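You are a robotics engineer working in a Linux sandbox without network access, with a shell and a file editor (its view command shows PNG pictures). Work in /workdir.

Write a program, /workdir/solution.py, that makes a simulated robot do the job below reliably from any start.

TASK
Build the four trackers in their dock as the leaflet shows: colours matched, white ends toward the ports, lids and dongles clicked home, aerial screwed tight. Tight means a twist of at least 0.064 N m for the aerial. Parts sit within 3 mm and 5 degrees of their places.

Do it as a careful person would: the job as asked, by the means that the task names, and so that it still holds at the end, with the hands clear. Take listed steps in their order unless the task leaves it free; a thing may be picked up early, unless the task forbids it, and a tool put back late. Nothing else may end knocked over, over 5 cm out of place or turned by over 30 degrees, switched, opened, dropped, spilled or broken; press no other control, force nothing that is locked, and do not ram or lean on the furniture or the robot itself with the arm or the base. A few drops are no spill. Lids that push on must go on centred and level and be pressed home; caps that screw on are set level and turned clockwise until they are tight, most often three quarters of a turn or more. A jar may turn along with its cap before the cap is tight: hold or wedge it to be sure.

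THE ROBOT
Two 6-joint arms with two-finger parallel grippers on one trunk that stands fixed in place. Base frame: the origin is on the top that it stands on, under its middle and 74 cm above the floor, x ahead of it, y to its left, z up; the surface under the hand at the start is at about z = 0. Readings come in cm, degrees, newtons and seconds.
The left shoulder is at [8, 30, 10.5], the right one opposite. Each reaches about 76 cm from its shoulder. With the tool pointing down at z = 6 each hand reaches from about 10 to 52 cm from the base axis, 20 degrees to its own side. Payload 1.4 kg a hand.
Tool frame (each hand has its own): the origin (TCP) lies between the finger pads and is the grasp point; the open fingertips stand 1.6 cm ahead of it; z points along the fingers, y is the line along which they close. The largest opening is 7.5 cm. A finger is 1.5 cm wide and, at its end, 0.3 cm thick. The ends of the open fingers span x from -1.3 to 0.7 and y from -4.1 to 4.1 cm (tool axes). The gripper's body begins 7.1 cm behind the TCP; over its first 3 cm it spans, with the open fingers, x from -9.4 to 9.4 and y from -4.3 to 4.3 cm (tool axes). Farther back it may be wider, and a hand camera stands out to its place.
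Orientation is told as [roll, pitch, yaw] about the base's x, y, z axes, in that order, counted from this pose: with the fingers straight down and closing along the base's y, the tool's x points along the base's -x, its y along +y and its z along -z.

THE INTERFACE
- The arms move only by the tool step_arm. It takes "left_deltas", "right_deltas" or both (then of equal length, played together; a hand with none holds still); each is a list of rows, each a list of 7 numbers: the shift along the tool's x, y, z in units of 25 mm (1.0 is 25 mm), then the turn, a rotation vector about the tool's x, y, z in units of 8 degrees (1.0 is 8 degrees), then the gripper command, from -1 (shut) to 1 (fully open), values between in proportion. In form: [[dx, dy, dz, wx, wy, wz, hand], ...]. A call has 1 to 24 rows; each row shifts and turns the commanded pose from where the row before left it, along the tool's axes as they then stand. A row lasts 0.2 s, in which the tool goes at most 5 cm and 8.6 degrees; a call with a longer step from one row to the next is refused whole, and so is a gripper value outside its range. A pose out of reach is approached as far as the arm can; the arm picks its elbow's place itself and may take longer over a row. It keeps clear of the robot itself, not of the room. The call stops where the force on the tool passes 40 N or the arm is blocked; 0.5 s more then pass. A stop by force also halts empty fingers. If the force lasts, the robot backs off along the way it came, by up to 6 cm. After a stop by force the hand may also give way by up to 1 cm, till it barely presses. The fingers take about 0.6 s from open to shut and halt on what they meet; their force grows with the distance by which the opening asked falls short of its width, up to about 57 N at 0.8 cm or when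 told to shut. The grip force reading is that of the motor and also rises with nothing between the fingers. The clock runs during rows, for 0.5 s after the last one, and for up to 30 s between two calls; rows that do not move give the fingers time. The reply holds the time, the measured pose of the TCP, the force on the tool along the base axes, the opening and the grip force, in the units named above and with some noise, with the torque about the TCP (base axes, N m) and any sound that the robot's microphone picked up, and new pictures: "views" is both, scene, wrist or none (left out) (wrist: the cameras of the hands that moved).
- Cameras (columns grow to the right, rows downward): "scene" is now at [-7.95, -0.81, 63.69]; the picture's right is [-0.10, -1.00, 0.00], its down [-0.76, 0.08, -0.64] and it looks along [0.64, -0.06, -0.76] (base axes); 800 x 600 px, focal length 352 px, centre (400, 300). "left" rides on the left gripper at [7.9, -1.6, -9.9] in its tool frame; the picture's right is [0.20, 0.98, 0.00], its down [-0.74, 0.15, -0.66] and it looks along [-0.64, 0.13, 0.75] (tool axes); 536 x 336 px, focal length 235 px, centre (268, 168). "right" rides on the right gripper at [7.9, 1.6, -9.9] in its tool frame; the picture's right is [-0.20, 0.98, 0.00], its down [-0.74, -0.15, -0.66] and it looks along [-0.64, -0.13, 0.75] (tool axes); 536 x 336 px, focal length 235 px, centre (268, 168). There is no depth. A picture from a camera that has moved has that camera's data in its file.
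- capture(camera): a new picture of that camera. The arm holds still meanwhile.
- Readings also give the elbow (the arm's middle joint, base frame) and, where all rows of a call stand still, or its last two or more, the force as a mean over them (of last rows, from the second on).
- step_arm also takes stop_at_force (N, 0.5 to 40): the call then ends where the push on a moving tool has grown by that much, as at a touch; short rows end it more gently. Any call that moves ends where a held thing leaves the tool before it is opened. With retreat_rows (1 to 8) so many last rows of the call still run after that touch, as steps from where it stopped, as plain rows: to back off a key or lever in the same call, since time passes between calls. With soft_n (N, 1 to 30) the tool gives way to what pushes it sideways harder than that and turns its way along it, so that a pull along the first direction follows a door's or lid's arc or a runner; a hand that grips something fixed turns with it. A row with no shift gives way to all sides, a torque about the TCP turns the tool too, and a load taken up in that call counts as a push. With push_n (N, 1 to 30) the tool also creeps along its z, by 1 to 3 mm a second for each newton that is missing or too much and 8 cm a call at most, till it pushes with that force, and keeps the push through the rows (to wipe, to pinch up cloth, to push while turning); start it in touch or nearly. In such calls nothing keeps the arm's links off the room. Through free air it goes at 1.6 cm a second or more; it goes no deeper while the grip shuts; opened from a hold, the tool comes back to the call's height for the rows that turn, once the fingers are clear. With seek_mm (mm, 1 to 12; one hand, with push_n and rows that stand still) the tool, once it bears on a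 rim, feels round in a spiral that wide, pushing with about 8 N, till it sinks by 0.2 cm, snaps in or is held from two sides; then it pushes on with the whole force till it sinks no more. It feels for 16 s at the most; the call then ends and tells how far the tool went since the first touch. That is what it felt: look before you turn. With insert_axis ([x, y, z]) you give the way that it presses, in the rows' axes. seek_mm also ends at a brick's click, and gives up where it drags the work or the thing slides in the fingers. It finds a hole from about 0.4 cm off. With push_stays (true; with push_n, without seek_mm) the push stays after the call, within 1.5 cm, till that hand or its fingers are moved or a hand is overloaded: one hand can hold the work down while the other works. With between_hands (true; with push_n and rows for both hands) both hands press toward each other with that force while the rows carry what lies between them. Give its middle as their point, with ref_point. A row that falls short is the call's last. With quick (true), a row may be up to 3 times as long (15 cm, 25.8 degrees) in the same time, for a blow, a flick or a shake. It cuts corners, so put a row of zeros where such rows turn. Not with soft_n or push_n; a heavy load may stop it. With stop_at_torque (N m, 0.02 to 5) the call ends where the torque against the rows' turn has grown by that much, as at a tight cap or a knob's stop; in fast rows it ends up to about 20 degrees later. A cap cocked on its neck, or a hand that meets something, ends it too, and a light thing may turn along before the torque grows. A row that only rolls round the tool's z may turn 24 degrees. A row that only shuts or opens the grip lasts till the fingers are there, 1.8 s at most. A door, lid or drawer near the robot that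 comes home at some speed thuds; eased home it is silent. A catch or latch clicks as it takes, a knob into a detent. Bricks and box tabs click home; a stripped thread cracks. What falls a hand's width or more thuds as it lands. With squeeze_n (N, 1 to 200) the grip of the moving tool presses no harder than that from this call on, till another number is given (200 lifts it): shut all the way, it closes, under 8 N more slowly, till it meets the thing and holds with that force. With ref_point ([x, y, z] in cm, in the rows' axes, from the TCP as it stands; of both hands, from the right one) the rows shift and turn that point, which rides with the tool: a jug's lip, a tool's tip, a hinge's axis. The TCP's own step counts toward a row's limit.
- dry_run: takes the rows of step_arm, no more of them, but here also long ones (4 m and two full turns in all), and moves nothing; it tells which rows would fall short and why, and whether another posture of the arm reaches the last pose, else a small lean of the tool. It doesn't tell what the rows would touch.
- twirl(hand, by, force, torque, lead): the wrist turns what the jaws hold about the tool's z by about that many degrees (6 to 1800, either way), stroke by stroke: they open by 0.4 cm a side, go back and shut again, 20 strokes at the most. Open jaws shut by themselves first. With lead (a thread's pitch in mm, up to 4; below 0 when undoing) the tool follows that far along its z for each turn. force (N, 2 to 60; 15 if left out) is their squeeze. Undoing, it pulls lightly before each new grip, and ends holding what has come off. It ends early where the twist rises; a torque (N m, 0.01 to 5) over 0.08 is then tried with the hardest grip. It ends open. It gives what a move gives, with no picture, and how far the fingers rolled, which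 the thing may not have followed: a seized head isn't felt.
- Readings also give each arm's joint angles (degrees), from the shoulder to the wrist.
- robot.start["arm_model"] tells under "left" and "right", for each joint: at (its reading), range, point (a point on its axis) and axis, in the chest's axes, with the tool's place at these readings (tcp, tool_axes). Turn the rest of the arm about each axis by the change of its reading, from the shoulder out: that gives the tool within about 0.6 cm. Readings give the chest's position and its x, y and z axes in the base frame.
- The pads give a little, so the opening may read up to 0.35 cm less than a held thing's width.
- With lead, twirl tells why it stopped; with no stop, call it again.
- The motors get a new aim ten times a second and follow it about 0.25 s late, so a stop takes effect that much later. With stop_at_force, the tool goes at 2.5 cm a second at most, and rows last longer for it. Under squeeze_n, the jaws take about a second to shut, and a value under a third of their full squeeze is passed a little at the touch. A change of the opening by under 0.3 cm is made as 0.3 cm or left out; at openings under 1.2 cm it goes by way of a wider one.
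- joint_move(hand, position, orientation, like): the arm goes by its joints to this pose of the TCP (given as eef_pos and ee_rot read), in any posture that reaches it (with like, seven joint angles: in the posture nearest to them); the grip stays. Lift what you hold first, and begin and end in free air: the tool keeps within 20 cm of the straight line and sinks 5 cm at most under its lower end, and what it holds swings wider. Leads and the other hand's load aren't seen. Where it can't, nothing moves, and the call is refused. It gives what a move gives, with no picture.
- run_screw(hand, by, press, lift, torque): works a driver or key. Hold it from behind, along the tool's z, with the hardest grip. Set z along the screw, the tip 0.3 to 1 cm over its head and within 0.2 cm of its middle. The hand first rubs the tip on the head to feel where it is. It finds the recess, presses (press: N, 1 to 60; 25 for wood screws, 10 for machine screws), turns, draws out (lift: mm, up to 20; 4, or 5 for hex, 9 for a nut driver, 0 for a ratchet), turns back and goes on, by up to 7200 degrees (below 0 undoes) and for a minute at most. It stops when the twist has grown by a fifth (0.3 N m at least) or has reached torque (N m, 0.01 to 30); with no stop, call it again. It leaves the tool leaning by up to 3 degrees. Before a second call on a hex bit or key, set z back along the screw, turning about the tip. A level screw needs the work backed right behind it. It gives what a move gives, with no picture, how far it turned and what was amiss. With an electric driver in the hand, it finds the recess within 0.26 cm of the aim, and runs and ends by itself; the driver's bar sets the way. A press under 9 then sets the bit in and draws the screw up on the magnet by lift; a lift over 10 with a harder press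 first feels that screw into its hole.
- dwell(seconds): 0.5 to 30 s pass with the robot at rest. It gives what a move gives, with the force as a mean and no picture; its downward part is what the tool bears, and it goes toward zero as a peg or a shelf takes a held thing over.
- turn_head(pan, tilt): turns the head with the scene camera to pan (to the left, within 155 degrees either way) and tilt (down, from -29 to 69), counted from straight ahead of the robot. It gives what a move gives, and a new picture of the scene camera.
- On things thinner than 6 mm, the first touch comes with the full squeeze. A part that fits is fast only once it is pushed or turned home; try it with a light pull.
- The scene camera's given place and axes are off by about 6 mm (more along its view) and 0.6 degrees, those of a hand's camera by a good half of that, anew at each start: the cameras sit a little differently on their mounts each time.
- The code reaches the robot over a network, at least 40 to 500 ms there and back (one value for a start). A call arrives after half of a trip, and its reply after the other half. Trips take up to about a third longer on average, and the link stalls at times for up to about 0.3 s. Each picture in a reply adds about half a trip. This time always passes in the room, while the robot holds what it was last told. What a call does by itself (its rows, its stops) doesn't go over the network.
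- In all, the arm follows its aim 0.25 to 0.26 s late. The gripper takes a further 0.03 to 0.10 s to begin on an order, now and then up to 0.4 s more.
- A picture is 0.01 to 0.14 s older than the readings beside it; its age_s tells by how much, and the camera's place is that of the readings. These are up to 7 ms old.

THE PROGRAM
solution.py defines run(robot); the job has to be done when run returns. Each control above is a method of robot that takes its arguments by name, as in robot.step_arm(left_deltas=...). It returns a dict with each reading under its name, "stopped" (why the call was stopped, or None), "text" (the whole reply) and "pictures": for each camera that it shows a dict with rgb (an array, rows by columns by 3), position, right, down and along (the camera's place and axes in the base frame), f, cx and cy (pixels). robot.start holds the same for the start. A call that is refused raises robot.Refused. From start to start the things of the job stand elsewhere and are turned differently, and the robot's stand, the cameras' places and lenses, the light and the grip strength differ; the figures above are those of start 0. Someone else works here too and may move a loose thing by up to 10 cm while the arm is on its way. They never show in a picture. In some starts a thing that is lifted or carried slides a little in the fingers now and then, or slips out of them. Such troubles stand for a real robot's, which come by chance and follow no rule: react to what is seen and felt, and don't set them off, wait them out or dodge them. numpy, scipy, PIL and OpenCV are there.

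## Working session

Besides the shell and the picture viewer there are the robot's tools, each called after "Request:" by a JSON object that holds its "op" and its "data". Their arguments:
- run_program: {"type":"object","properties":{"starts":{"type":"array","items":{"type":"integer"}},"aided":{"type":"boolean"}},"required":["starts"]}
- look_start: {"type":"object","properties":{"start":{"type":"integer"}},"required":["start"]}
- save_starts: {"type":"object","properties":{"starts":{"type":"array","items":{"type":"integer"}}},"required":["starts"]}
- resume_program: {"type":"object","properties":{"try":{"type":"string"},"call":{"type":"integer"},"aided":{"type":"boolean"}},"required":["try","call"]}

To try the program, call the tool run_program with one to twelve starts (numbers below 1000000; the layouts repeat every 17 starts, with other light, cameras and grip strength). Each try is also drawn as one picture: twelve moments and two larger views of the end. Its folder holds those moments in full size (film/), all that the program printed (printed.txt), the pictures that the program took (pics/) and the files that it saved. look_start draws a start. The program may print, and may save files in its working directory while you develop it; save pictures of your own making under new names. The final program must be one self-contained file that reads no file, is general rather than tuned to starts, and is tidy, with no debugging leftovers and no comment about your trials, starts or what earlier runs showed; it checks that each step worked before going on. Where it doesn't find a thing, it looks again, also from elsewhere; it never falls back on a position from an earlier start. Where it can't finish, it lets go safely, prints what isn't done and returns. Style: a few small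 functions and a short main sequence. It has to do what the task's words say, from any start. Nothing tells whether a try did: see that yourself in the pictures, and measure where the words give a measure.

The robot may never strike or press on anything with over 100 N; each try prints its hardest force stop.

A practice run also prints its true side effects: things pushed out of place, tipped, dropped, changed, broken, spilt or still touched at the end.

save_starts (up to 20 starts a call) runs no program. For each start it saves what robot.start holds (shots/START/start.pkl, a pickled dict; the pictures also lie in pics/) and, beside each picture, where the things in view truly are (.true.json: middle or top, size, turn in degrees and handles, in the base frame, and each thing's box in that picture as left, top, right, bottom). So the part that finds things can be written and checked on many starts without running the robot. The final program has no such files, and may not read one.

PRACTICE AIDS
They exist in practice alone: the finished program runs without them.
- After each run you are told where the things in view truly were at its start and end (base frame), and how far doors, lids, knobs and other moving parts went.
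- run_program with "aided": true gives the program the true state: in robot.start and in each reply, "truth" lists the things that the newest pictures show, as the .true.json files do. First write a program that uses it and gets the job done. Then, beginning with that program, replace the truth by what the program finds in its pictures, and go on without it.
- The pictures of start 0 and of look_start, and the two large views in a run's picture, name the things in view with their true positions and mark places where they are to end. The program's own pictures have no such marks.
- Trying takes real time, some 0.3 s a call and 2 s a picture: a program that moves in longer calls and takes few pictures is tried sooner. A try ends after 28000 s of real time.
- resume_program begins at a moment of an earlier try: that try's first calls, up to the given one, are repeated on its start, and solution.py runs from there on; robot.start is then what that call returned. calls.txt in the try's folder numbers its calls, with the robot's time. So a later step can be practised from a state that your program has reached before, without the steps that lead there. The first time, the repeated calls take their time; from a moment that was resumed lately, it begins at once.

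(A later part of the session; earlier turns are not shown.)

```bash
cd /workdir; cat src/4_arm.py; sed -n 1,182p src/2_things.py
```

```text
# ---------------------------------------------------------------- An arm

SWEEP = np.array([.45, .4, .35, .2, .15, .1])  # about how far a degree of each joint moves the hand


def wander(ends, clear):
    """A way between two postures: random branches grow from both till they meet, then corners are cut."""
    trees = [[[q]] for q in ends]
    nearest = lambda tree, q: tree[norm((np.array([path[-1] for path in tree]) - q) * SWEEP, axis=1).argmin()]
    for n in range(4000):
        aim = np.average([*ends, [ends[n % 2][0], *PARK[1:]]], 0, rng.random(3) ** 2) + rng.normal(0, [25, 30, 30, 35, 30, 35])
        path = nearest(trees[n % 2], aim)
        step = path[-1] + (aim - path[-1]) * min(1, rng.uniform(2, 14) / norm((aim - path[-1]) * SWEEP))
        if clear(path[-1], step):
            trees[n % 2].append(path + [step])
            other = nearest(trees[1 - n % 2], step)
            if clear(step, other[-1]):
                way = (path + [step] + other[::-1])[::1 - n % 2 * 2]
                for i in range(len(way)):
                    del way[i + 1:next((j for j in range(len(way) - 1, i + 1, -1) if clear(way[i], way[j])), 0)]
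                return way
    raise Trouble('an arm found no clear way')


class Arm:
    """One arm, commanded in the joint angles that it reads; `tool` and `solve` link these to its true poses."""

    def __init__(self, cell, name):
        self.cell, self.name, self.side, self.balls = cell, name, SIDE[name], hand_balls(name)
        self.mount, self.outlined = camera_mount(cell.reply['pictures'][name], name)
        self.command, self.opening, self.held, self.refused = self.reading(), 7.5, None, []
        self.assume(np.zeros(18))

    def assume(self, error):
        """Takes it that the base, the joints' zeros and the hand are off by this much."""
        self.base, self.zeros, self.flange = about([6, 30 * self.side, 10.5], pose(error[:6])), error[6:12], pose(error[12:])

    def read(self, what):
        return self.cell.reply[f'{self.name}_{what}']

    def reading(self):
        roll, pitch, yaw = self.read('ee_rot')
        return joints(self.side, shift(*self.read('eef_pos')) @ turn('z', yaw) @ turn('y', pitch) @ turn('x', roll) @ DOWN)

    def frames(self, q):
        F = self.base @ np.array(links(self.side, q + self.zeros))
        F[6] = F[6] @ self.flange
        return F

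    def tool(self, q=None):
        return self.frames(self.reading() if q is None else q)[6]

    def solve(self, T, force=None, point=None):
        """The joint angles for a true tool pose, at which the tool is to exert a force at a point."""
        q = joints(self.side, inv(self.base) @ T @ inv(self.flange), 14.9 + self.zeros[2]) - self.zeros
        return q if force is None else q + wind_up(self.side, q, force, point)

    def over(self, T, height, least=1.7):
        """Joint angles for a height over a pose: straight above it where the arm reaches that, else leaning back."""
        for straight in (height, min(height, least)):
            q = self.solve(shift(z=straight) @ T)
            if slack(q) > 2.5:
                break
        return q - [0, np.degrees((height - straight) / norm(T[:2, 3] - [6, 30 * self.side])), 0, 0, 0, 0]

    def limbs(self, q):
        """The arm as obstacles."""
        F = self.frames(q)
        return [capsule(F[1, :3, 3], F[2, :3, 3], 5), capsule(apply(F[2], [-4, 0, 0]), F[3, :3, 3], 6),
                capsule(F[3, :3, 3], apply(F[6], [-4, 0, -9]), 6), block(F[6] @ shift(0, 0, -5), [9.5, 7, 7], 1)]

    def spread(self, opening):
        return self.balls[:, :3] + self.balls[:, 4:] * [0, opening / 2, 0]

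    def clearance(self, q, blocks, opening, load=(), floor=0.):
        """The least gap that the arm, with points of a load, keeps from obstacles and the table."""
        F = self.frames(q)
        hand, radii = apply(F[6], np.vstack([self.spread(opening), *load])), np.r_[self.balls[:, 3], np.zeros(len(load))]
        near = blocks[distances(apply(F[6], [[0, 0, -7]]), blocks)[:, 0] < 21]
        gaps = np.minimum(distances(hand, near).min(0, initial=99), hand[:, 2] - floor) - radii
        limb = np.vstack([np.linspace(apply(F[2], [-4, 0, 0]), F[3, :3, 3], 5), F[[2, 4], :3, 3]])
        return min(gaps.min(), distances(limb, blocks).min() - 4.5)

    def self_clearance(self, q, opening):
        """The gap between the hand and the robot's body, as the robot reckons it for a command."""
        F = links(self.side, q)
        body = np.array([*KEEP_OUT, block(F[1] @ shift(z=UPPER / 2), [0, 0, UPPER / 2], 3.3)])
        gap = (distances(apply(F[6], self.spread(opening)), body) - self.balls[:, 3]).min()
        return min([gap] + [2 * norm((q - refused) * SWEEP) - 4 for refused in self.refused])

    def blind(self, tool, point, blocks):
        """Tells if an obstacle stands between the camera and a point."""
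        return distances(np.linspace(point, apply(tool, self.mount[:3, 3]), 25)[2:], blocks).min() < .2

    # Moving

    def play(self, *legs, look=False, lenient=False, **options):
        """Runs straight in the joints through legs, each its end and its least number of rows.

        With `lenient` the move may fall short or end early, as when the arm only presses on something.
        """
        way = [self.command]
        for end, least in legs:
            end = np.clip(end, *LIMITS + [[.3], [-.3]])
            path = [links(self.side, q)[6] for q in np.linspace(way[-1], end, 9)]
            pace = np.max([apart(a, b) for a, b in zip(path, path[1:])], axis=0) * 8 / [3.2, 7]
            way += list(np.linspace(way[-1], end, max(least, int(pace.max()) + 1) + 1)[1:])
        path, rest = [links(self.side, q)[6] for q in way[:25]], [(q, 1) for q in way[25:]]
        steps = [vector(inv(a) @ b) / ([2.5] * 3 + [np.radians(8)] * 3) for a, b in zip(path, path[1:])]
        rows = {f'{self.name}_deltas': [[*step.tolist(), self.opening / 3.75 - 1] for step in steps]}
        reply = self.cell.call('step_arm', **rows, **({'views': 'wrist'} if look and not rest else {}), **options)
        self.command = aim = way[len(steps)]
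        if reply['stopped'] or 'out of reach' in reply['text']:
            self.anchor()
            if 'left the tool' in reply['text']:
                raise Trouble('it has slipped from the fingers')
            if not lenient and (reply['stopped'] or norm((aim - self.command) * SWEEP) > 1):
                self.refused += [aim] * ("the robot's body" in reply['text'])
                raise Trouble(f"the {self.name} arm stopped: {reply['stopped'] or 'out of reach'}")
            rest = [] if reply['stopped'] else rest or [(self.command, 1)] * look
        if rest:
            return self.play(*rest, look=look, lenient=lenient, **options)
        return self.shot() if look else None

    def grip(self, opening, **options):
        self.opening = min(opening, 7.5)
        return self.play((self.command, 1), **options)

    def anchor(self):
        """Makes the robot's commanded pose agree with `command` again."""
        self.command = self.reading()
        self.cell.call('joint_move', hand=self.name, position=self.read('eef_pos'), orientation=self.read('ee_rot'),
                       like=self.read('joint angles'))

    def route(self, goal, opening, margin):
        """Joint angles that lead to the goal clear of everything, on as low a way as is found."""
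        blocks, ends = self.cell.obstacles(self), np.array([self.command, goal])
        load = apply(self.held.T, CORNERS * self.held.model.half) if self.held else ()
        gap = lambda q: min(self.clearance(q, blocks, opening, load, 1.5), self.self_clearance(q, opening) - .3)
        least, room = np.array([gap(q) for q in ends]) - .1, min(0, slack(self.command) - .1)

        def clear(a, b):
            return all(slack(q) > room and gap(q) > min(margin, *(least + .04 * abs(q - ends).max(1)))
                       for q in rng.permutation(np.linspace(a, b, int(abs(b - a) @ SWEEP) + 2)))

        lifted = [[self.over(self.tool(q), z) for q in ends] for z in (3, 6, 10)]
        raised = [ends - [0, angle, 0, 0, 0, 0] for angle in (12, 25, 40)]
        for vias in [[], *([np.mean(pair, 0)] for pair in lifted), *lifted, *raised, np.c_[ends[:, :1], [PARK[1:]] * 2]]:
            path = [self.command, *vias, goal]
            if all(slack(q) > 0 for q in vias) and all(clear(a, b) for a, b in zip(path, path[1:])):
                return path[1:]
        return wander(ends, clear)[1:]

    def travel(self, goal, opening=None, margin=1.5, look=False):
        opening = self.opening if opening is None else min(opening, 7.5)
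        path = self.route(goal, opening, margin)
        self.opening = opening
        return self.play(*((q, 2) for q in path), look=look)

    def descent(self, T, lag=None, straight=.6):
        """Legs that come down on a pose always in the same way, so that the joints trail by a known lag; and that lag."""
        aside, q = np.array([.9, 0, 0, 0, 1.2, 1.2]), self.solve(T)
        if lag is None:
            lag = np.clip((q - self.solve(shift(z=1) @ T) - aside) / 2, -FRICTION, FRICTION)
        above = [self.over(T, z, 0) + lag for z in (straight + .9, straight)]
        return [(above[0] + aside, 2), (above[1], 3), (q + lag, 2 + int(straight))], lag

    def hover(self, T, lag=None):
        """Comes down to a pose in free air; gives the picture from there and a better lag."""
        legs, lag = self.descent(T, lag)
        shot = self.play(*legs, look=True)
        if apart(self.tool(), T)[0] > 2:
            self.anchor()
            raise Trouble(f'the {self.name} hand is not where it was sent')
        return shot, lag + .6 * (self.solve(T) - self.reading())

    def nudge(self, way, rows=1):
        """Shifts the fingertips with little change in the joints, for a joint that turns back upsets its lag."""
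        here = self.tool(self.command) @ TIP
        J = np.array([vector(inv(here) @ self.tool(self.command + step) @ TIP) for step in np.eye(6)]) * [1, 1, 1, 12, 12, 12]
        self.play((self.command + np.linalg.solve(J @ J.T + .003 * np.eye(6), J[:, :3] @ (way @ here[:3, :3])), rows))

    def land(self, T, lag=None):
        """Comes down to a pose and makes up for what it falls short. Tells if the fingers got there and nothing twists them."""
        self.play(*self.descent(T, lag, 1.4)[0])
        leeway = .45 if (T @ TIP)[2, 3] < .65 else .12  # right over the table, the fingers cannot get too low
        for tries in range(6):
            miss, twist = (T @ TIP - self.tool() @ TIP)[:3, 3], np.degrees(abs(vector(inv(T) @ self.tool())[3:]))
            if (-.12 < miss[2] < leeway and norm(miss[:2]) < .3) or twist.max() > 1.5 or tries == 5:
                return miss[2] > -.25 and twist[0] < 1.5
            miss[2] *= miss[2] < 0 or miss[2] > leeway
            self.nudge(.8 * miss)

    def touch_down(self):
        """Goes down in small steps till the arm stays behind its command. Tells if that was before the fingers got low."""
        first = None
        while (self.tool() @ TIP)[2, 3] > 1.8:
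            self.play((self.solve(shift(z=-.4) @ self.tool(self.command)), 2))
            behind = self.tool()[2, 3] - self.tool(self.command)[2, 3]
            first = behind if first is None else first
            if behind > first + .65:
                return True
        return False

    def rise(self, height, look=False):
        T = self.tool(self.command)
        return self.play(*((self.over(T, z), 2) for z in (min(1.5, height / 2), height)), look=look)

    def shot(self):
        q, width = self.reading(), self.read('width')
        hand = [(FINGER[part] + [0, width / 2, 0]) * [1, s, 1] for s in (-1, 1) for part in ([0, 1, 2, 4, 5, 6], [2, 3, 5, 6])]
        hand.append([[x, y, z] for x, z in ((1, -6.5), (0, -14)) for y in (-6.5, 6.5)])
        picture = self.cell.reply['pictures'][self.name]
        hidden = [apply(self.tool(q), part) for part in hand] + [outline(self.limbs(q)[0])]
        return Shot(picture, lambda: self.tool(q) @ self.mount, hidden)


# ---------------------------------------------------------------- What the things look like

class Prism:
    """An upright prism with rounded corners: 'solid', a 'hole' in those before it, or 'paint' on them."""

    def __init__(self, kind, colour, centre, half, z0, z1, corner=0., shiny=False):
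        self.kind, self.colour, self.shiny = kind, np.array(colour, float), shiny
        steps = np.linspace(0, np.pi / 2, 6 if corner > .35 else 3)
        angles = (np.arange(4)[:, None] * np.pi / 2 + steps).ravel()
        signs = np.repeat([[1, 1], [-1, 1], [-1, -1], [1, -1]], len(steps), 0)
        ring = centre + signs * (np.array(half) - corner) + corner * np.c_[np.cos(angles), np.sin(angles)]
        ring = ring[norm(ring - np.roll(ring, 1, 0), axis=1) > 1e-6]
        after = np.roll(ring, -1, 0)
        out = unit((after - ring)[:, ::-1] * [1, -1])
        self.normals = np.vstack([np.c_[out, np.zeros(len(out))], [0, 0, 1], [0, 0, -1]])
        self.offsets = np.r_[(out * ring).sum(1), z1, -z0]
        self.lines = [(np.r_[a, z1], np.r_[b, z1]) for a, b in zip(ring, after)]
        if kind != 'paint':
            self.lines += [(np.r_[a, z0], np.r_[b, z0]) for a, b in zip(ring, after)]
            self.lines += [(np.r_[a, z0], np.r_[a, z1]) for a in ring]

    def span(self, eye, rays):
        """Where rays enter and leave the prism."""
        slope = rays @ self.normals.T
        t = (self.offsets - self.normals @ eye) / np.where(abs(slope) < 1e-9, 1e-9, slope)
        return np.where(slope < 0, t, -1e9).max(1), np.where(slope < 0, 1e9, t).min(1)


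class Model:
    """A body of prisms, with points along its edges; shiny prisms have none, as they may be lighter or darker than the table."""

    def __init__(self, half, *prisms):
        self.half, self.prisms = np.array(half), prisms
        samples = []
        for a, b in (line for prism in prisms if not prism.shiny for line in prism.lines):
            length = norm(b - a)
            n = int(min(length / .22 + .5, 6 + length))
            samples += [(a + (i + .5) / n * (b - a), (b - a) / length) for i in range(n)]
        self.points, self.tangents = np.array(samples).transpose(1, 0, 2)

    def cast(self, T, eye, rays):
        """The depth and the colour that rays meet."""
        eye, rays = apply(inv(T), eye), rays @ T[:3, :3]
        depth, colour = np.full(len(rays), 1e6), np.ones((len(rays), 3))
        for prism in self.prisms:
            enter, leave = prism.span(eye, rays)
            if prism.kind == 'solid':
                hit = (0 < enter) & (enter < np.minimum(leave, depth))
            else:
                hit = (enter <= depth + 1e-3) & (depth - 1e-3 <= leave)
            depth[hit] = {'solid': enter, 'hole': leave, 'paint': depth}[prism.kind][hit]
            colour[hit] = prism.colour
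        return depth, colour


def paint(colour, centre, half, z, corner=0.):
    return Prism('paint', colour, centre, half, z - .01, z, corner)


def rod(colour, radius, z0, z1):
    return Prism('solid', colour, (0, 0), (radius, radius), z0, z1, radius)


# Colours are relative to the table's.
HUES = {'red': (.78, .2, .2), 'yellow': (1.02, .8, .19), 'green': (.19, .6, .31), 'blue': (.2, .35, .84)}
WHITE, GREY, BLACK, WOOD = (1.06, 1.08, 1.14), (.62, .68, .78), (.19, .2, .22), (.78, .57, .35)
BAYS = {'red': -10.5, 'yellow': -3.5, 'green': 3.5, 'blue': 10.5}
PLUG = 'solid', (.62, .64, .68), (0, 0), (.59, .21), -2.2, -1.1
DOCK_TOP, BAY_Y, PORT_Y = 2.6, -2.2, 4.4


def dock_model():
    """The dock's origin is the middle of its top."""
    prisms = [Prism('solid', GREY, (0, 0), (14.46, 6.485), -2.5, 0, .5)]
    for colour, x in BAYS.items():
        prisms += [paint(HUES[colour], (x + s * 1.425, PORT_Y), (.37, 1.195), 0) for s in (-1, 1)]
        prisms += [paint(HUES[colour], (x, -5.9), (2.19, .39), 0), paint(WHITE, (x, 1.345), (.815, .267), 0),
                   Prism('hole', BLACK, (x, PORT_Y), (.625, .254), -1, 0), Prism('hole', GREY, (x, BAY_Y), (2.25, 3.04), -.5, 0)]
    return Model((14.46, 6.485, DOCK_TOP), *prisms)


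def part_model(kind, colour):
    """A part's origin is the middle of its box; white ends are toward +y, a dongle's plug toward -z."""
    hue = np.array(HUES.get(colour, BLACK))
    if kind == 'shell':
        return Model((2.18, 2.99, .925), Prism('solid', hue, (0, 0), (2.18, 2.99), -.925, .565, .3),
                     Prism('solid', hue, (0, 0), (1.83, 2.66), .565, .925, .2),
                     Prism('hole', hue * .6, (0, -.2), (1.555, 2.07), 0, .925),
                     paint(WHITE, (0, 2.265), (1.225, .3), .925), paint((.12, .29, .18), (0, -.2), (1.19, 1.7), 0))
    if kind == 'battery':
        return Model((1.48, 1.98, .785), Prism('solid', (.26, .27, .3), (0, -.44), (1.48, 1.54), -.785, .785),
                     Prism('solid', WHITE, (0, 1.54), (1.48, .44), -.785, .785),
                     paint((.42, .43, .46), (0, -.4), (1.05, .8), .785))
    if kind == 'lid':
        return Model((2.18, 2.98, .705), Prism('solid', BLACK, (0, 0), (2.18, 2.98), -.705, .705, .3),
                     Prism('hole', BLACK, (0, 0), (1.9, 2.7), -.705, .4),
                     paint((.33, .35, .41), (0, 0), (1.12, 1.12), .705, 1.12), paint(WHITE, (0, 0), (.33, .33), .705, .33))
    if kind == 'dongle':
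        return Model((.89, .59, 2.2), Prism('solid', hue, (0, 0), (.88, .58), -.98, 2.08, .2),
                     Prism('solid', hue, (0, 0), (.76, .46), -1.1, 2.2, .14),
                     Prism(*PLUG, shiny=True))
    if kind == 'aerial':
        return Model((.76, .76, 4.25), rod((.62, .42, .12), .79, -4.25, -3.25), rod(BLACK, .75, -3.25, .35),
                     rod(BLACK, .5, .35, 2.25), rod(BLACK, .44, 2.25, 4.1))
    return Model((4.65, 7.2, .9), Prism('solid', WOOD, (-2.85, 0), (1.8, 7.2), -.9, .9),
                 Prism('solid', WOOD, (1.8, 0), (2.85, 2), -.9, -.4),
                 *(Prism('hole', BLACK, (-2.85, y), (.65, .28), 0, .9) for y in (-5.4, -1.8, 1.8, 5.4)))


DOCK = dock_model()
STOCK = {('rack', None): 1, ('aerial', None): 1, ('lid', None): 4, ('battery', None): 4,
         **{(kind, colour): 1 for kind in ('shell', 'dongle') for colour in HUES}}
MODELS = {name: part_model(*name) for name in STOCK}
AERIAL, SOCKET = ('aerial', None), shift(2.65, 0, 3.95)  # where it stands in the rack
SLIM, PRINTED = ('aerial', 'dongle'), ('battery', 'lid')
Seat = namedtuple('Seat', [
    'y', 'z',  # the part's place in the dock
    'rest', 'rim',  # how far over its place it rests unpressed, and first meets a rim
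    'corner',  # the corner of its foot that finds the rim; below zero, from outside
    'grip', 'spare',  # how far over its foot the fingertips go, and how far they open to let go
    'push', 'turns'])  # the least push that clicks it home, and the turns that leave it the same
SEATS = {'aerial': Seat(PORT_Y, 4.25, .28, .76, (0, 0), 2, 2, 0, range(0, 360, 45)),
         'shell': Seat(BAY_Y, .425, 0, .5, (2.18, 2.99), .8, .7, 0, [0]),
         'battery': Seat(BAY_Y - .2, 1.285, 0, .85, (1.48, 1.98), 1, .7, 0, [0]),
         'lid': Seat(BAY_Y, 1.8, .03, .25, (-1.9, -2.7), .5, .7, 22, [0, 180]),
         'dongle': Seat(PORT_Y, 1.3, .55, .9, (.6, .22), 3.5, .35, 16, [0, 180])}
# The leaflet's board (origin: the middle of its foot; y runs up it): patches of ink and of blank paper.
BOARD = turn('x', 60)
INK = np.vstack([grid(np.linspace(-18.5, .5, 8), [28.5]), grid([-17.5, -15, -12.5, 3, 5, 7, 13, 15, 17], [18.7]),
                 grid([-17.5, -15, -12.5, 3, 5.5, 8, 13, 15.5, 18], [5.9])])
PAPER = np.vstack([grid([5, 9, 13, 17], [28.5]), grid([-17, -13, -7, -3, 3, 7, 13, 17], [1.8, 14.6]),
                   grid([-17, -13, -7, -3, 3, 7, 13, 17], [22.8]), grid([3, 7, 13, 17], [10])])


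def place_of(kind, colour):
    """Where a part belongs, in the dock's frame."""
    return shift(BAYS.get(colour, 0), SEATS[kind].y, SEATS[kind].z)


def twins(kind):
    """Turns of a part that a picture hardly tells apart."""
    if kind == 'battery':
        return [about([0, -.44, 0], turn('z', yaw)) for yaw in (0, 90, 180, 270)]
    return [np.eye(4)] + {'dongle': [about([0, 0, .55], DOWN)], 'shell': [turn('z', 180)]}.get(kind, [])


class Thing:
    def __init__(self, name, T, quality=1.):
        self.name, self.kind, self.model, self.T, self.quality = name, name[0], MODELS[name], T, quality
        self.perched = False  # it has fallen on top of something

    def upset(self):
        """Tells if it has to be turned over before it can be fitted."""
        return self.T[2, 2] < (-.7 if self.kind == 'dongle' else .7)

    def levelled(self):
        """Its pose when set down at the origin on the face that is lowest now."""
        up = self.T[2, :3]
        axis = np.eye(3)[abs(up).argmax()] * np.sign(up[abs(up).argmax()])
        return shift(z=abs(axis) @ self.model.half) @ inv(frame([0, 0, 0], np.roll(axis, 1), axis))

    def overlaps(self, other):
        same_sort = (self.kind == 'rack') == (other.kind == 'rack')
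        return same_sort and norm(self.T[:2, 3] - other.T[:2, 3]) < .85 * (self.model.half[0] + other.model.half[0])

    def blocks(self):
        T = self.T
        if self.kind == 'aerial':
            return [block(T @ shift(0, 0, -1.9), [0, 0, 1.9], .78), block(T @ shift(0, 0, 2), [0, 0, 1.8], .46)]
        if self.kind == 'rack':
            return [block(T @ shift(-2.85), [1.8, 7.2, .9]), block(T @ shift(1.8, 0, -.65), [2.85, 2, .25])]
        return [block(T, self.model.half)]


def resting_poses(name):
    """The ways in which a thing may lie on the table, before it is turned about the vertical; the usual one first."""
    half = MODELS[name].half
    upright, on_side = shift(z=half[2]), shift(z=half[0]) @ turn('y', 90)
    return {'dongle': [shift(z=half[1]) @ turn('x', 90), on_side, upright], 'aerial': [shift(z=.6) @ upright, on_side],
            'rack': [upright]}.get(name[0], [upright, upright @ DOWN, on_side, on_side @ DOWN])
```

```bash
cd /workdir; . ./fn.sh; cat fn.sh; f 068_start281 262 302 170 | grep -v -i "^ *$" | head -90; grep -n "def whim" -A6 src/5_cell.py
```

```text
f () 
{ 
    awk -v a=$2 -v b=$3 '$1>=a && $1<=b' runs/$1/o.txt | grep -v "dock resid" | sed 's/  */ /g; s/np.float64//g; s/array//g' | cut -c1-${4:-210}
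}
 264 881 INSPECT ('lid', None) ok agreed 1.00 mm [-0.5, 0.0, -0.4] deg [-0.1, 0.5, -0.2] TRUE off [-0.6, 0.5, -1.0] yaw -180 tilt 0 im82
 264 881 === install ('lid', None) 3.5 real 577s
 264 881 plan 0.7s right ('lid', None) [46.3 -7.3 0.6] q0.95 yaw 0 tilt -8 -8 cost 1.9 [ 3.5 -2.2] 
 265 886 notice im83 gone [] new []
 266 889 straddle q0.93 mm [-0.3, -0.1, 0.6] deg [-0.3, 0.0, -0.1] im84
 267 892 land True 0 open 7.5 mm [0.1, -0.7, 0.6] deg [-0.2, 0.0, -0.1] z/cmd -0.6/1.7/0N
 267 892 straddle moved mm [-0.3, -0.1, 0.6] deg [-0.3, 0.0, -0.1] true-est [-1.6, -1.0, -1.5] yaw -110/70 tilt 0 landed mm [0.1, -0.7, 0.6] deg [-0.2, 0.0, -0.1]
 269 894 took w 5.93 of 5.96 44.5
 270 898 sight 1.00 mm [-0.5, -0.0, 0.3] deg [-0.2, 0.2, 0.1] true-est in dock [0.4, 0.3, -0.9] tilt 1/1 im85 
 271 900 sight 0.94 mm [-0.1, 0.1, 0.0] deg [-0.1, -0.3, -0.0] true-est in dock [0.9, -0.2, -0.4] tilt 1/0 im86 
 272 903 sight 0.96 mm [0.0, 0.0, 0.1] deg [0.0, -0.2, -0.1] true-est in dock [0.1, -0.3, -0.3] tilt 1/0 im87 
 274 914 feel_in False mm [-4.4, -0.5, 2.4] deg [0.4, 1.4, 0.3] push 3.5
 276 917 sight 0.96 mm [-0.0, -0.0, 0.1] deg [-0.0, 0.1, -0.1] true-est in dock [0.6, 0.3, -1.2] tilt 1/2 im88 
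 277 920 sight 0.91 mm [0.0, -0.0, -0.1] deg [-0.0, -0.2, -0.0] true-est in dock [0.8, -0.2, -0.4] tilt 1/0 im89 
 278 922 sight 0.92 mm [-0.0, 0.0, -0.1] deg [0.0, -0.3, 0.0] true-est in dock [0.8, 0.5, -0.9] tilt 0/0 im90 
 280 934 feel_in False mm [-4.5, 0.1, 2.1] deg [0.2, 1.2, 0.2] push 3.1
 282 937 sight 0.96 mm [0.1, -0.0, 0.1] deg [-0.0, -0.3, -0.1] true-est in dock [0.5, -0.2, -1.1] tilt 1/2 im91 
 283 940 sight 0.84 mm [0.0, 0.0, -0.1] deg [-0.0, 0.1, 0.0] true-est in dock [1.0, -0.3, -0.3] tilt 1/0 im92 
 284 942 sight 0.89 mm [-0.0, -0.0, -0.0] deg [0.1, -0.7, -0.1] true-est in dock [0.6, 0.4, -0.2] tilt 1/1 im93 
 286 954 feel_in False mm [-2.5, -1.5, 2.4] deg [-0.0, 0.9, 0.2] push 2.7
 288 956 sight 0.98 mm [0.1, -0.0, 0.1] deg [-0.0, 0.0, 0.0] true-est in dock [0.3, 0.1, -0.5] tilt 1/2 im94 
 289 959 sight 0.98 mm [-0.0, 0.0, 0.1] deg [0.1, -0.3, -0.0] true-est in dock [0.3, 0.2, -0.8] tilt 0/0 im95 
 290 962 sight 1.00 mm [-0.0, 0.0, 0.0] deg [0.0, 0.0, 0.0] true-est in dock [0.4, 0.4, -1.1] tilt 0/0 im96 
 292 973 feel_in False mm [-4.4, -2.7, 2.3] deg [-0.0, 1.4, 0.3] push 3.5
 294 976 sight 0.96 mm [0.0, -0.1, -0.2] deg [-0.1, 0.1, 0.1] true-est in dock [0.4, 0.2, -0.3] tilt 2/2 im97 
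 295 979 sight 0.88 mm [0.0, 0.0, 0.0] deg [0.0, -0.1, -0.1] true-est in dock [0.4, 0.2, -0.9] tilt 1/0 im98 
 296 982 sight 1.00 mm [-0.0, 0.0, 0.1] deg [0.0, 0.0, 0.0] true-est in dock [0.1, 0.0, -0.7] tilt 0/0 im99 
 298 993 feel_in False mm [-2.8, -2.2, 2.2] deg [0.2, 0.3, 0.3] push 3.1
 300 996 sight 0.94 mm [0.0, -0.1, -0.1] deg [0.0, -0.0, 0.1] true-est in dock [0.5, -0.3, -0.4] tilt 1/1 im100 
 300 996 !! install it does not go in
 300 996 PRINT Trying again: it does not go in.
 300 996 recover
 301 998 set down [27. 3. 0.7]
54:    def whim(self):
55-        """A random cost, so that what has failed is not tried in just the same way again."""
56-        return rng.uniform(0, 2 * self.setbacks)
57-
58-    def park(self, but=None):
59-        for arm in self.arms:
60-            if arm is not but and abs(arm.command - PARK).max() > 4:
```

```bash
cd /workdir; cat t53.py; python3 t53.py 068 2>&1 | tail -30; cat dbg.py | head -150
```

```text
import re,glob,sys,collections,numpy as np
D=collections.defaultdict(list)
for f in sorted(sum((glob.glob(f'runs/{r}*/o.txt') for r in sys.argv[1:]),[])):
    kind=None; last=None
    for l in open(f):
        m=re.search(r"=== install \('(\w+)'",l)
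        if m: kind=m.group(1)
        m=re.search(r"feel_in (\w+) mm \[(.*?)\]",l)
        if m:
            last=[m.group(1)=='True',*eval(m.group(2)),None]; D[kind].append(last)
        m=re.search(r" click (\w+) ",l)
        if m: last[4]=m.group(1)=='True'
        if 'INSPECT' in l and last[4] is None: last[4]=' ok ' in l
for k,L in D.items():
    ok=np.array([r[1:4] for r in L if r[4]]); print(k,len(L),'ok',len(ok),'z pct',np.percentile(ok[:,2],[0,5,50,90,97,100]).round(1),'lat',np.percentile(np.hypot(ok[:,0],ok[:,1]),[50,90,97,100]).round(1))
    print('  falseTrue',[tuple(r[1:4]) for r in L if r[4] is False])
    print('  False',*sorted([tuple(r[1:4]) for r in L if not r[0]],key=lambda r:np.hypot(r[0],r[1])))
aerial 15 ok 10 z pct [0.8 1.2 2.6 3.4 3.7 3.8] lat [0.7 1.3 1.4 1.5]
  falseTrue []
  False (2.7, 1.6, -0.6) (5.8, -5.2, -2.8) (4.9, -6.9, -4.5) (5.8, -6.2, -1.9) (8.9, -4.8, -1.9)
shell 47 ok 40 z pct [-1.5 -1.4 -0.6  1.2  1.6  1.7] lat [0.8 1.5 2.2 2.6]
  falseTrue []
  False (1.1, 0.7, 3.6) (1.3, -1.7, 4.8) (2.7, -1.3, 4.2) (-3.0, -1.9, 5.0) (-3.3, -1.6, 4.3) (5.5, 0.2, 3.4) (-7.3, 1.3, 6.0)
battery 47 ok 38 z pct [-2.1 -1.9 -0.6  1.8  2.1  2.4] lat [1.6 2.  2.4 2.7]
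  falseTrue []
  False (-0.5, -0.0, 5.0) (0.8, -0.1, 5.1) (-1.0, -0.8, 5.0) (-0.9, -1.6, 4.8) (-0.7, -2.7, 4.9) (0.5, -6.9, 5.4) (-7.9, 0.9, 4.7) (-8.1, 0.7, 4.9) (-8.5, 1.1, 4.7)
lid 46 ok 36 z pct [-1.6 -0.6  0.2  0.7  0.9  1. ] lat [1.  1.6 1.9 1.9]
  falseTrue []
  False (-0.3, -0.5, 1.6) (1.1, -0.5, 2.5) (-1.2, 0.5, 2.0) (1.7, -0.3, 2.0) (-2.5, -1.5, 2.4) (-2.8, -2.2, 2.2) (-4.4, -0.5, 2.4) (-4.5, 0.1, 2.1) (-4.4, -2.7, 2.3) (5.4, 2.2, 1.7)
dongle 42 ok 37 z pct [-0.4  3.7  5.1  6.1  6.5  6.6] lat [0.9 1.6 1.8 2. ]
  falseTrue []
  False (-0.6, 0.4, 8.1) (0.3, 1.4, 8.3) (-1.4, -3.8, 10.0) (2.4, 8.8, 8.2) (-2.3, -12.9, 8.4)
"""development wrapper: logs what prog does to o.txt, keeps checkpoints and overlays"""
import sys,os,time,pickle,traceback,builtins
os.environ['OMP_NUM_THREADS']='1'
import prog
from prog import *
np.set_printoptions(precision=2,suppress=True,linewidth=200)
OUT=open('o.txt','w',buffering=1); S={'n':0,'cell':None,'truth':[],'im':0,'depth':0,'pic':0,'t0':time.time()}
SKIP=('left_','right_','time','chest','head','left joints','right joints')
def say(*a): builtins.print('%4d %5.0f'%(S['n'],S['cell'].reply['time'] if S['cell'] else 0)+' '*S['depth'],*a,file=OUT)
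def pr(*a): say('PRINT',*a); builtins.print(S['n'],*a)
prog.print=pr
def err(A,B):
    v=vector(inv(A)@B); return 'mm %s deg %s'%(np.round(v[:3]*10,1).tolist(),np.degrees(v[3:]).round(1).tolist())
def truth(name,T):
    L=[t for t in S['truth'] if name[0] in t['name'] and 'holder' not in t['name'] and (not name[1] or name[1] in t['name'])]
    return min(L,key=lambda t:norm(np.array(t['centre'])-T[:3,3]),default=None)
def tdock():
    d=[t for t in S['truth'] if 'dock' in t['name']]
    if d: S['dock']=shift(*d[0]['centre'][:2],2.6)@turn('z',d[0]['yaw'])
    return S.get('dock')
def vs(name,T):
    t=truth(name,T)
    return 'no truth' if t is None else 'true-est %s yaw %.0f/%.0f tilt %s'%(((np.array(t['centre'])-T[:3,3])*10).round(1).tolist(),t['yaw'],yaw_of(T),t['tilt'])
def indock(name,goal):
    D=tdock()
    if D is None: return 'no truth'
    t=truth(name,D@goal)
    return 'no truth' if t is None else 'TRUE off %s yaw %.0f tilt %s'%(((apply(inv(D),t['centre'])-goal[:3,3])*10).round(1).tolist(),(t['yaw']-yaw_of(D@goal)+180)%360-180,t['tilt'])
def overlay(shot,items,tag,crop=True):
    im=np.uint8(np.clip(shot.rgb*170*(.6+.4*shot.free[...,None]),0,255)); sc=2
    im=cv2.resize(im,None,fx=sc,fy=sc,interpolation=cv2.INTER_CUBIC)
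    for k,(m,T) in enumerate(items):
        try: P=expected_edges(shot,m,T,[])[0]
        except Exception: continue
        for u,v in (shot.pixels(P)+.5)*sc-.5: cv2.circle(im,(int(round(u)),int(round(v))),1,[(255,0,255),(0,255,255)][k>0],-1)
    S['im']+=1; cv2.putText(im,'%d %s'%(S['im'],tag),(8,26),0,.9,(0,0,255),2); os.makedirs('ov',exist_ok=True)
    cv2.imwrite('ov/%03d.jpg'%S['im'],im[...,::-1],[1,80]); return 'im%d'%S['im']
def keep(tag,shot,**k):
    cam=shot.camera; shot.camera=None; os.makedirs('sh',exist_ok=True)
    d=dict(shot.__dict__); d['rgb']=np.float16(d['rgb']); d['free']=np.uint8(d['free']); del d['tone']
    pickle.dump((tag,d,k),open('sh/%03d.pkl'%(S['im']),'wb')); shot.camera=cam
def wrap(owner,name,before=None,after=None):
    f=getattr(owner,name)
    def g(*a,**k):
        x=before(*a,**k) if before else None; S['depth']+=1
        try: r=f(*a,**k)
        except Trouble as e:
            S['depth']-=1; say('!!',name,e); raise
        except Exception as e:
            S['depth']-=1; say('!! BUG',name,traceback.format_exc()[-700:] if not getattr(e,'told',0) else ''); e.told=1; raise
        S['depth']-=1
        if after: after(r,x,*a,**k)
        return r
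    setattr(owner,name,g)
def a_call(r,x,c,control,**k):
    S['n']+=1; S['cell']=c
    if r.get('truth'): S['truth']=r['truth']
    t=[l for l in r['text'].split('\n') if not l.startswith(SKIP+('stops so far',))]
    if (t and control!='turn_head' and any('picture' not in l for l in t)) or r['stopped']: say('>',control,r['stopped'],t,{h:r[h+'_force'] for h in SIDE if h+'_deltas' in k})
wrap(Cell,'call',None,a_call)
def b_sd(c,shot,others=()): return c.belief.copy(),getattr(c,'dock',None)
def a_sd(r,x,c,shot,others=()):
    if r is None: say('dock not seen',overlay(shot,[(DOCK,c.dock)],'nodock')); keep('dock',shot,dock=c.dock)
    elif VERB: say('dock resid',err(c.dock,r),'step %.2f'%norm(c.belief-x[0]))
wrap(Cell,'sight_dock',b_sd,a_sd)
def a_survey(r,x,c,*a,**k):
    D=tdock(); say('survey',len(c.loose),'dock',err(D,c.dock) if D is not None else '', ' '.join('%s%s:%.2f'%((t.name[1] or '')[:1],t.kind[:3],t.quality) for t in c.loose))
wrap(Cell,'survey',None,a_survey)
wrap(Cell,'calibrate',lambda c,a:say('calibrate',a.name),lambda r,x,c,a:say('calibrated',(c.belief*UNKNOWN)[9:].reshape(2,18)[int(a.side<0)]))
def names(c): return ' '.join('%s%s:%.2f'%((t.name[1] or '')[:1],t.kind[:3],t.quality) for t in c.loose)
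wrap(Cell,'explore',lambda c:say('explore; lacks',[n for n in STOCK if c.lacks(n,SURE)]),lambda r,x,c:say('explored',len(c.loose),names(c)))
def a_notice(r,x,c,shot,reach):
    if reach<50:
        say('notice',overlay(shot,[(t.model,t.T) for t in c.loose if norm(t.T[:3,3]-shot.T[:3,3])<reach],'notice'),'gone',[(t.name,t.T[:2,3].round()) for t in x if all(norm(t.T[:3,3]-u.T[:3,3])>2 or t.name!=u.name for u in c.loose)],'new',[(t.name,t.T[:2,3].round(),round(t.quality,2)) for t in c.loose if all(norm(t.T[:3,3]-u.T[:3,3])>2 or t.name!=u.name for u in x)])
wrap(Cell,'notice',lambda c,*a:list(c.loose),a_notice)
wrap(prog,'wander',lambda *a:time.time(),lambda r,x,*a:say('wander %.1fs'%(time.time()-x),np.round(r).tolist()))
def a_plan(m,x,c,things,place): say('plan %.1fs'%(time.time()-x),m.arm.name,m.thing.name,m.thing.T[:3,3].round(1),'q%.2f'%m.thing.quality,'yaw',m.grasp.yaw,'tilt',m.grasp.tilt,m.final.tilt,'cost %.1f'%m.cost,'ASIDE' if m.aside else '','SLANT %s'%err(m.final.T,m.grasp.T) if m.aside and apart(m.final.T,m.grasp.T)[1]>.1 else '',m.goal[:2,3],'up %s->%s'%(m.thing.T[2,:3].round(1),m.goal[2,:3].round(1)) if m.aside else '')
wrap(prog,'plan',lambda *a:time.time(),a_plan)
def a_str(T,x,c,arm,thing,grasp): say('straddle moved',err(thing.T,T),vs(thing.name,T),'landed',err(T@grasp.T,arm.tool()))
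wrap(prog,'straddle',None,a_str)
def a_rec(r,x,shot,name,T,cov,others=(),margin=0):
    who=sys._getframe(2).f_code.co_name.replace('look_closely','straddle')
    if who=='straddle':
        say(who,'q%.2f'%r.quality,err(T,r.T),overlay(shot,[(r.model,r.T)],who))
        if KEEP: keep(who,shot,name=name,T=T,cov=cov,others=[(next((n for n in MODELS if MODELS[n] is m),'dock'),X) for m,X in others],truth=S['truth'])
wrap(prog,'recognise',None,a_rec)
wrap(prog,'take',None,lambda r,x,c,m:say('took w %.2f of %.2f'%(m.arm.read('width'),m.grasp.width),m.arm.read('grip_force')))
def a_refit(r,x,c,arm,shot,D,guesses,enough=.45):
    who=sys._getframe(2).f_code.co_name; T=arm.tool()@arm.held.T; t=truth(arm.held.name,T); TD=tdock()
    rel='' if t is None or TD is None else 'true-est in dock %s tilt %s/%.0f'%(((apply(inv(TD),t['centre'])-apply(inv(D),T[:3,3]))*10).round(1).tolist(),t['tilt'],np.degrees(np.arccos(T[2,2].clip(-1,1))))
    say(who,'%.2f'%r,'LOW' if r<=.45 else '',err(x,arm.held.T),rel,overlay(shot,[(arm.held.model,T),(DOCK,D)],who),'held %s tilt %.0f'%(arm.held.T[:3,3],tilt_of(arm.held.T)) if who=='gauge' else '')
    if KEEP: keep(who,shot,name=arm.held.name,held=x,tool=arm.tool(),dock=D,fitted=[(t.name,t.T) for t in c.fitted],guesses=guesses,truth=S['truth'])
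wrap(prog,'refit',lambda c,arm,*a:arm.held.T,a_refit)
wrap(prog,'sight'); wrap(prog,'gauge'); wrap(prog,'stand_up'); wrap(prog,'approach')
wrap(Arm,'touch_down',lambda a:S['n'],lambda r,x,a:say('touch',r,S['n']-x))
wrap(prog,'feel_in',None,lambda r,x,c,arm,place,lag,push:say('feel_in',r[0]<.3 and r[1]<(SEATS[arm.held.kind].rest+SEATS[arm.held.kind].rim)/2,err(place,arm.tool()@arm.held.T),'push %.1f'%push))
wrap(prog,'click_home',lambda c,a,p:S['n'],lambda r,x,c,arm,place:say('click',r,S['n']-x-1,err(place,arm.tool()@arm.held.T)))
def a_seated(r,x,c,shot,name,goal):
    say('INSPECT',name,'ok' if r else 'ASTRAY','agreed %.2f'%S['fit'][1],err(S['fit0'],S['fit'][0]),indock(name,goal),overlay(shot,[(MODELS[name],S['fit'][0])],'seated'))
    if KEEP: keep('seated',shot,name=name,T=S['fit0'],fitted=[(t.name,t.T) for t in c.assembly()],dock=c.dock)
wrap(prog,'seated',None,a_seated)
def a_fm(r,x,shot,m,T,*a,**k): S['fit'],S['fit0']=r,T
wrap(prog,'fit_model',None,a_fm)
def mname(m): return next((n for n in MODELS if MODELS[n] is m),'dock')
def a_sp(r,x,*a): S['sp']=r
wrap(prog,'search_pose',None,a_sp)
def a_fallen(r,x,shots,scene,name,near):
    T=r.T if r else S['sp'][0]; ids=[]
    for s in shots:
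        ids.append(overlay(s,[(MODELS[name],T)],'fallen')); keep('fallen',s,name=name,near=near,scene=[(mname(m),X) for m,X in scene],truth=S['truth'],n=S['n'])
    say('FALLEN %.1fs'%(time.time()-x),name,'merit %.2f'%S['sp'][1],'NONE' if not r else 'perched' if r.perched else 'table',T[:3,3],'up',T[2,:3],'from',(T[:2,3]-near[:2]).round(),vs(name,T),*ids)
wrap(prog,'fallen',lambda *a:time.time(),a_fallen)
SAB={'p':0,'todo':0,'rng':np.random.default_rng(1),'kinds':list(SEATS),'done':set()}
real_call=Cell.call
def sabotage(c,control,**k):
    arm=next((a for a in c.arms if a.name+'_deltas' in k and a.held),None); who={f.name for f in traceback.extract_stack()}; R=SAB['rng']
    if arm and SAB['todo'] and arm.opening==0 and who&{'travel','hover','rise'} and 'recover' not in who:
        rows=k[arm.name+'_deltas']
        if len(rows)>3 and R.random()<(.15 if 'take' in who else .6 if 'travel' in who else .4):
            SAB['todo']-=1; n=R.integers(len(rows)//3,len(rows)-1); op=min(1,(arm.read('width')+1.5)/3.75-1)
            rows=(rows[:n]+[r[:6]+[op] for r in rows[n:n+2]])[-22:]+[[0]*6+[op]]*2; real_call(c,control,**{arm.name+'_deltas':rows}); say('SABOTAGE',arm.held.name,(arm.tool()@arm.held.T)[:3,3])
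            arm.anchor(); r=real_call(c,control,**{arm.name+'_deltas':[[0]*6+[-1]]}); c.reply=dict(r,stopped='x',text='the held thing left the tool'); return c.reply
    return real_call(c,control,**k)
Cell.call=sabotage
wrap(prog,'set_down',lambda c,a,T:say('set down',T[:3,3]))
wrap(prog,'plan_slide',lambda c,j:time.time(),lambda r,x,c,j:say('SLIDE plan %.0fs'%(time.time()-x),'awk %.1f'%awkwardness(c,j[:1]),r and (r[0].name,r[1][:3,3],r[2],r[3])))
wrap(prog,'make_room',lambda c,j:(c.slid,c.dock,tdock()),lambda r,x,c,j:c.slid!=x[0] and say('SLID est',err(x[1],c.dock),'true',err(x[2],tdock()) if x[2] is not None else ''))
wrap(Cell,'audit',None,lambda r,x,c:say('AUDIT pending',pending(c)))
wrap(prog,'recover',lambda c:say('recover'))
wrap(prog,'tighten',lambda c:say('tighten'))
def b_land(a,T,*k): S['land']=T,[]; return S['n']
JOINTS=False
def a_play(r,x,a,*k,**o):
    if JOINTS: say('   cmd',a.command,'read',a.reading(),'robot',a.read('joint angles'),a.read('force'))
    if S.get('land'): S['land'][1].append('%.1f/%.1f/%.0fN'%(10*(a.tool()@TIP-S['land'][0]@TIP)[2,3],10*(a.tool(a.command)@TIP-S['land'][0]@TIP)[2,3],a.read('force')[2]))
def a_land(r,x,a,T,lag=None): say('land',r,S['n']-x-1,'open %.1f'%a.opening,err(T,a.tool()),'z/cmd',*S.pop('land')[1])
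wrap(Arm,'play',None,a_play); wrap(Arm,'land',b_land,a_land)
wrap(Arm,'anchor',lambda a:say('anchor: tool off command',err(a.tool(a.command),a.tool()),'lean %.1f'%np.degrees(np.arccos(-a.tool()[2,2]))))
def state(c):
    d={k:v for k,v in c.__dict__.items() if k not in('robot','reply','arms','loose','fitted','focus','distrusted')}
    return d,[{k:v for k,v in a.__dict__.items() if k!='cell'} for a in c.arms],[[(t.name,t.T,t.quality,t.perched) for t in L] for L in(c.loose,c.fitted)],S['n']
def b_install(c,name,place):
    say('=== install',name,place[0,3],'real %.0fs'%(time.time()-S['t0'])); os.makedirs('ck',exist_ok=True); pickle.dump(state(c),open('ck/%d.pkl'%S['n'],'wb'))
    if STOP and STOP(c,name): raise SystemExit
    key=(name,place[0,3])
    if key not in SAB['done'] and name[0] in SAB['kinds']: SAB['done'].add(key); SAB['todo']=int(SAB['rng'].random()<SAB['p'])
wrap(prog,'install',b_install)
def restore(robot,path):
    d,arms,(loose,fitted),S['n']=pickle.load(open(path,'rb')); c=Cell.__new__(Cell); c.__dict__.update(d,robot=robot,reply=robot.start,arms=[],loose=[Thing(*t[:3]) for t in loose],fitted=[Thing(*t[:3]) for t in fitted],focus=None,distrusted=[],visited=[],slid=d.get('slid',False))
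    for t,u in zip(c.loose,loose): t.perched=len(u)>3 and u[3]
```

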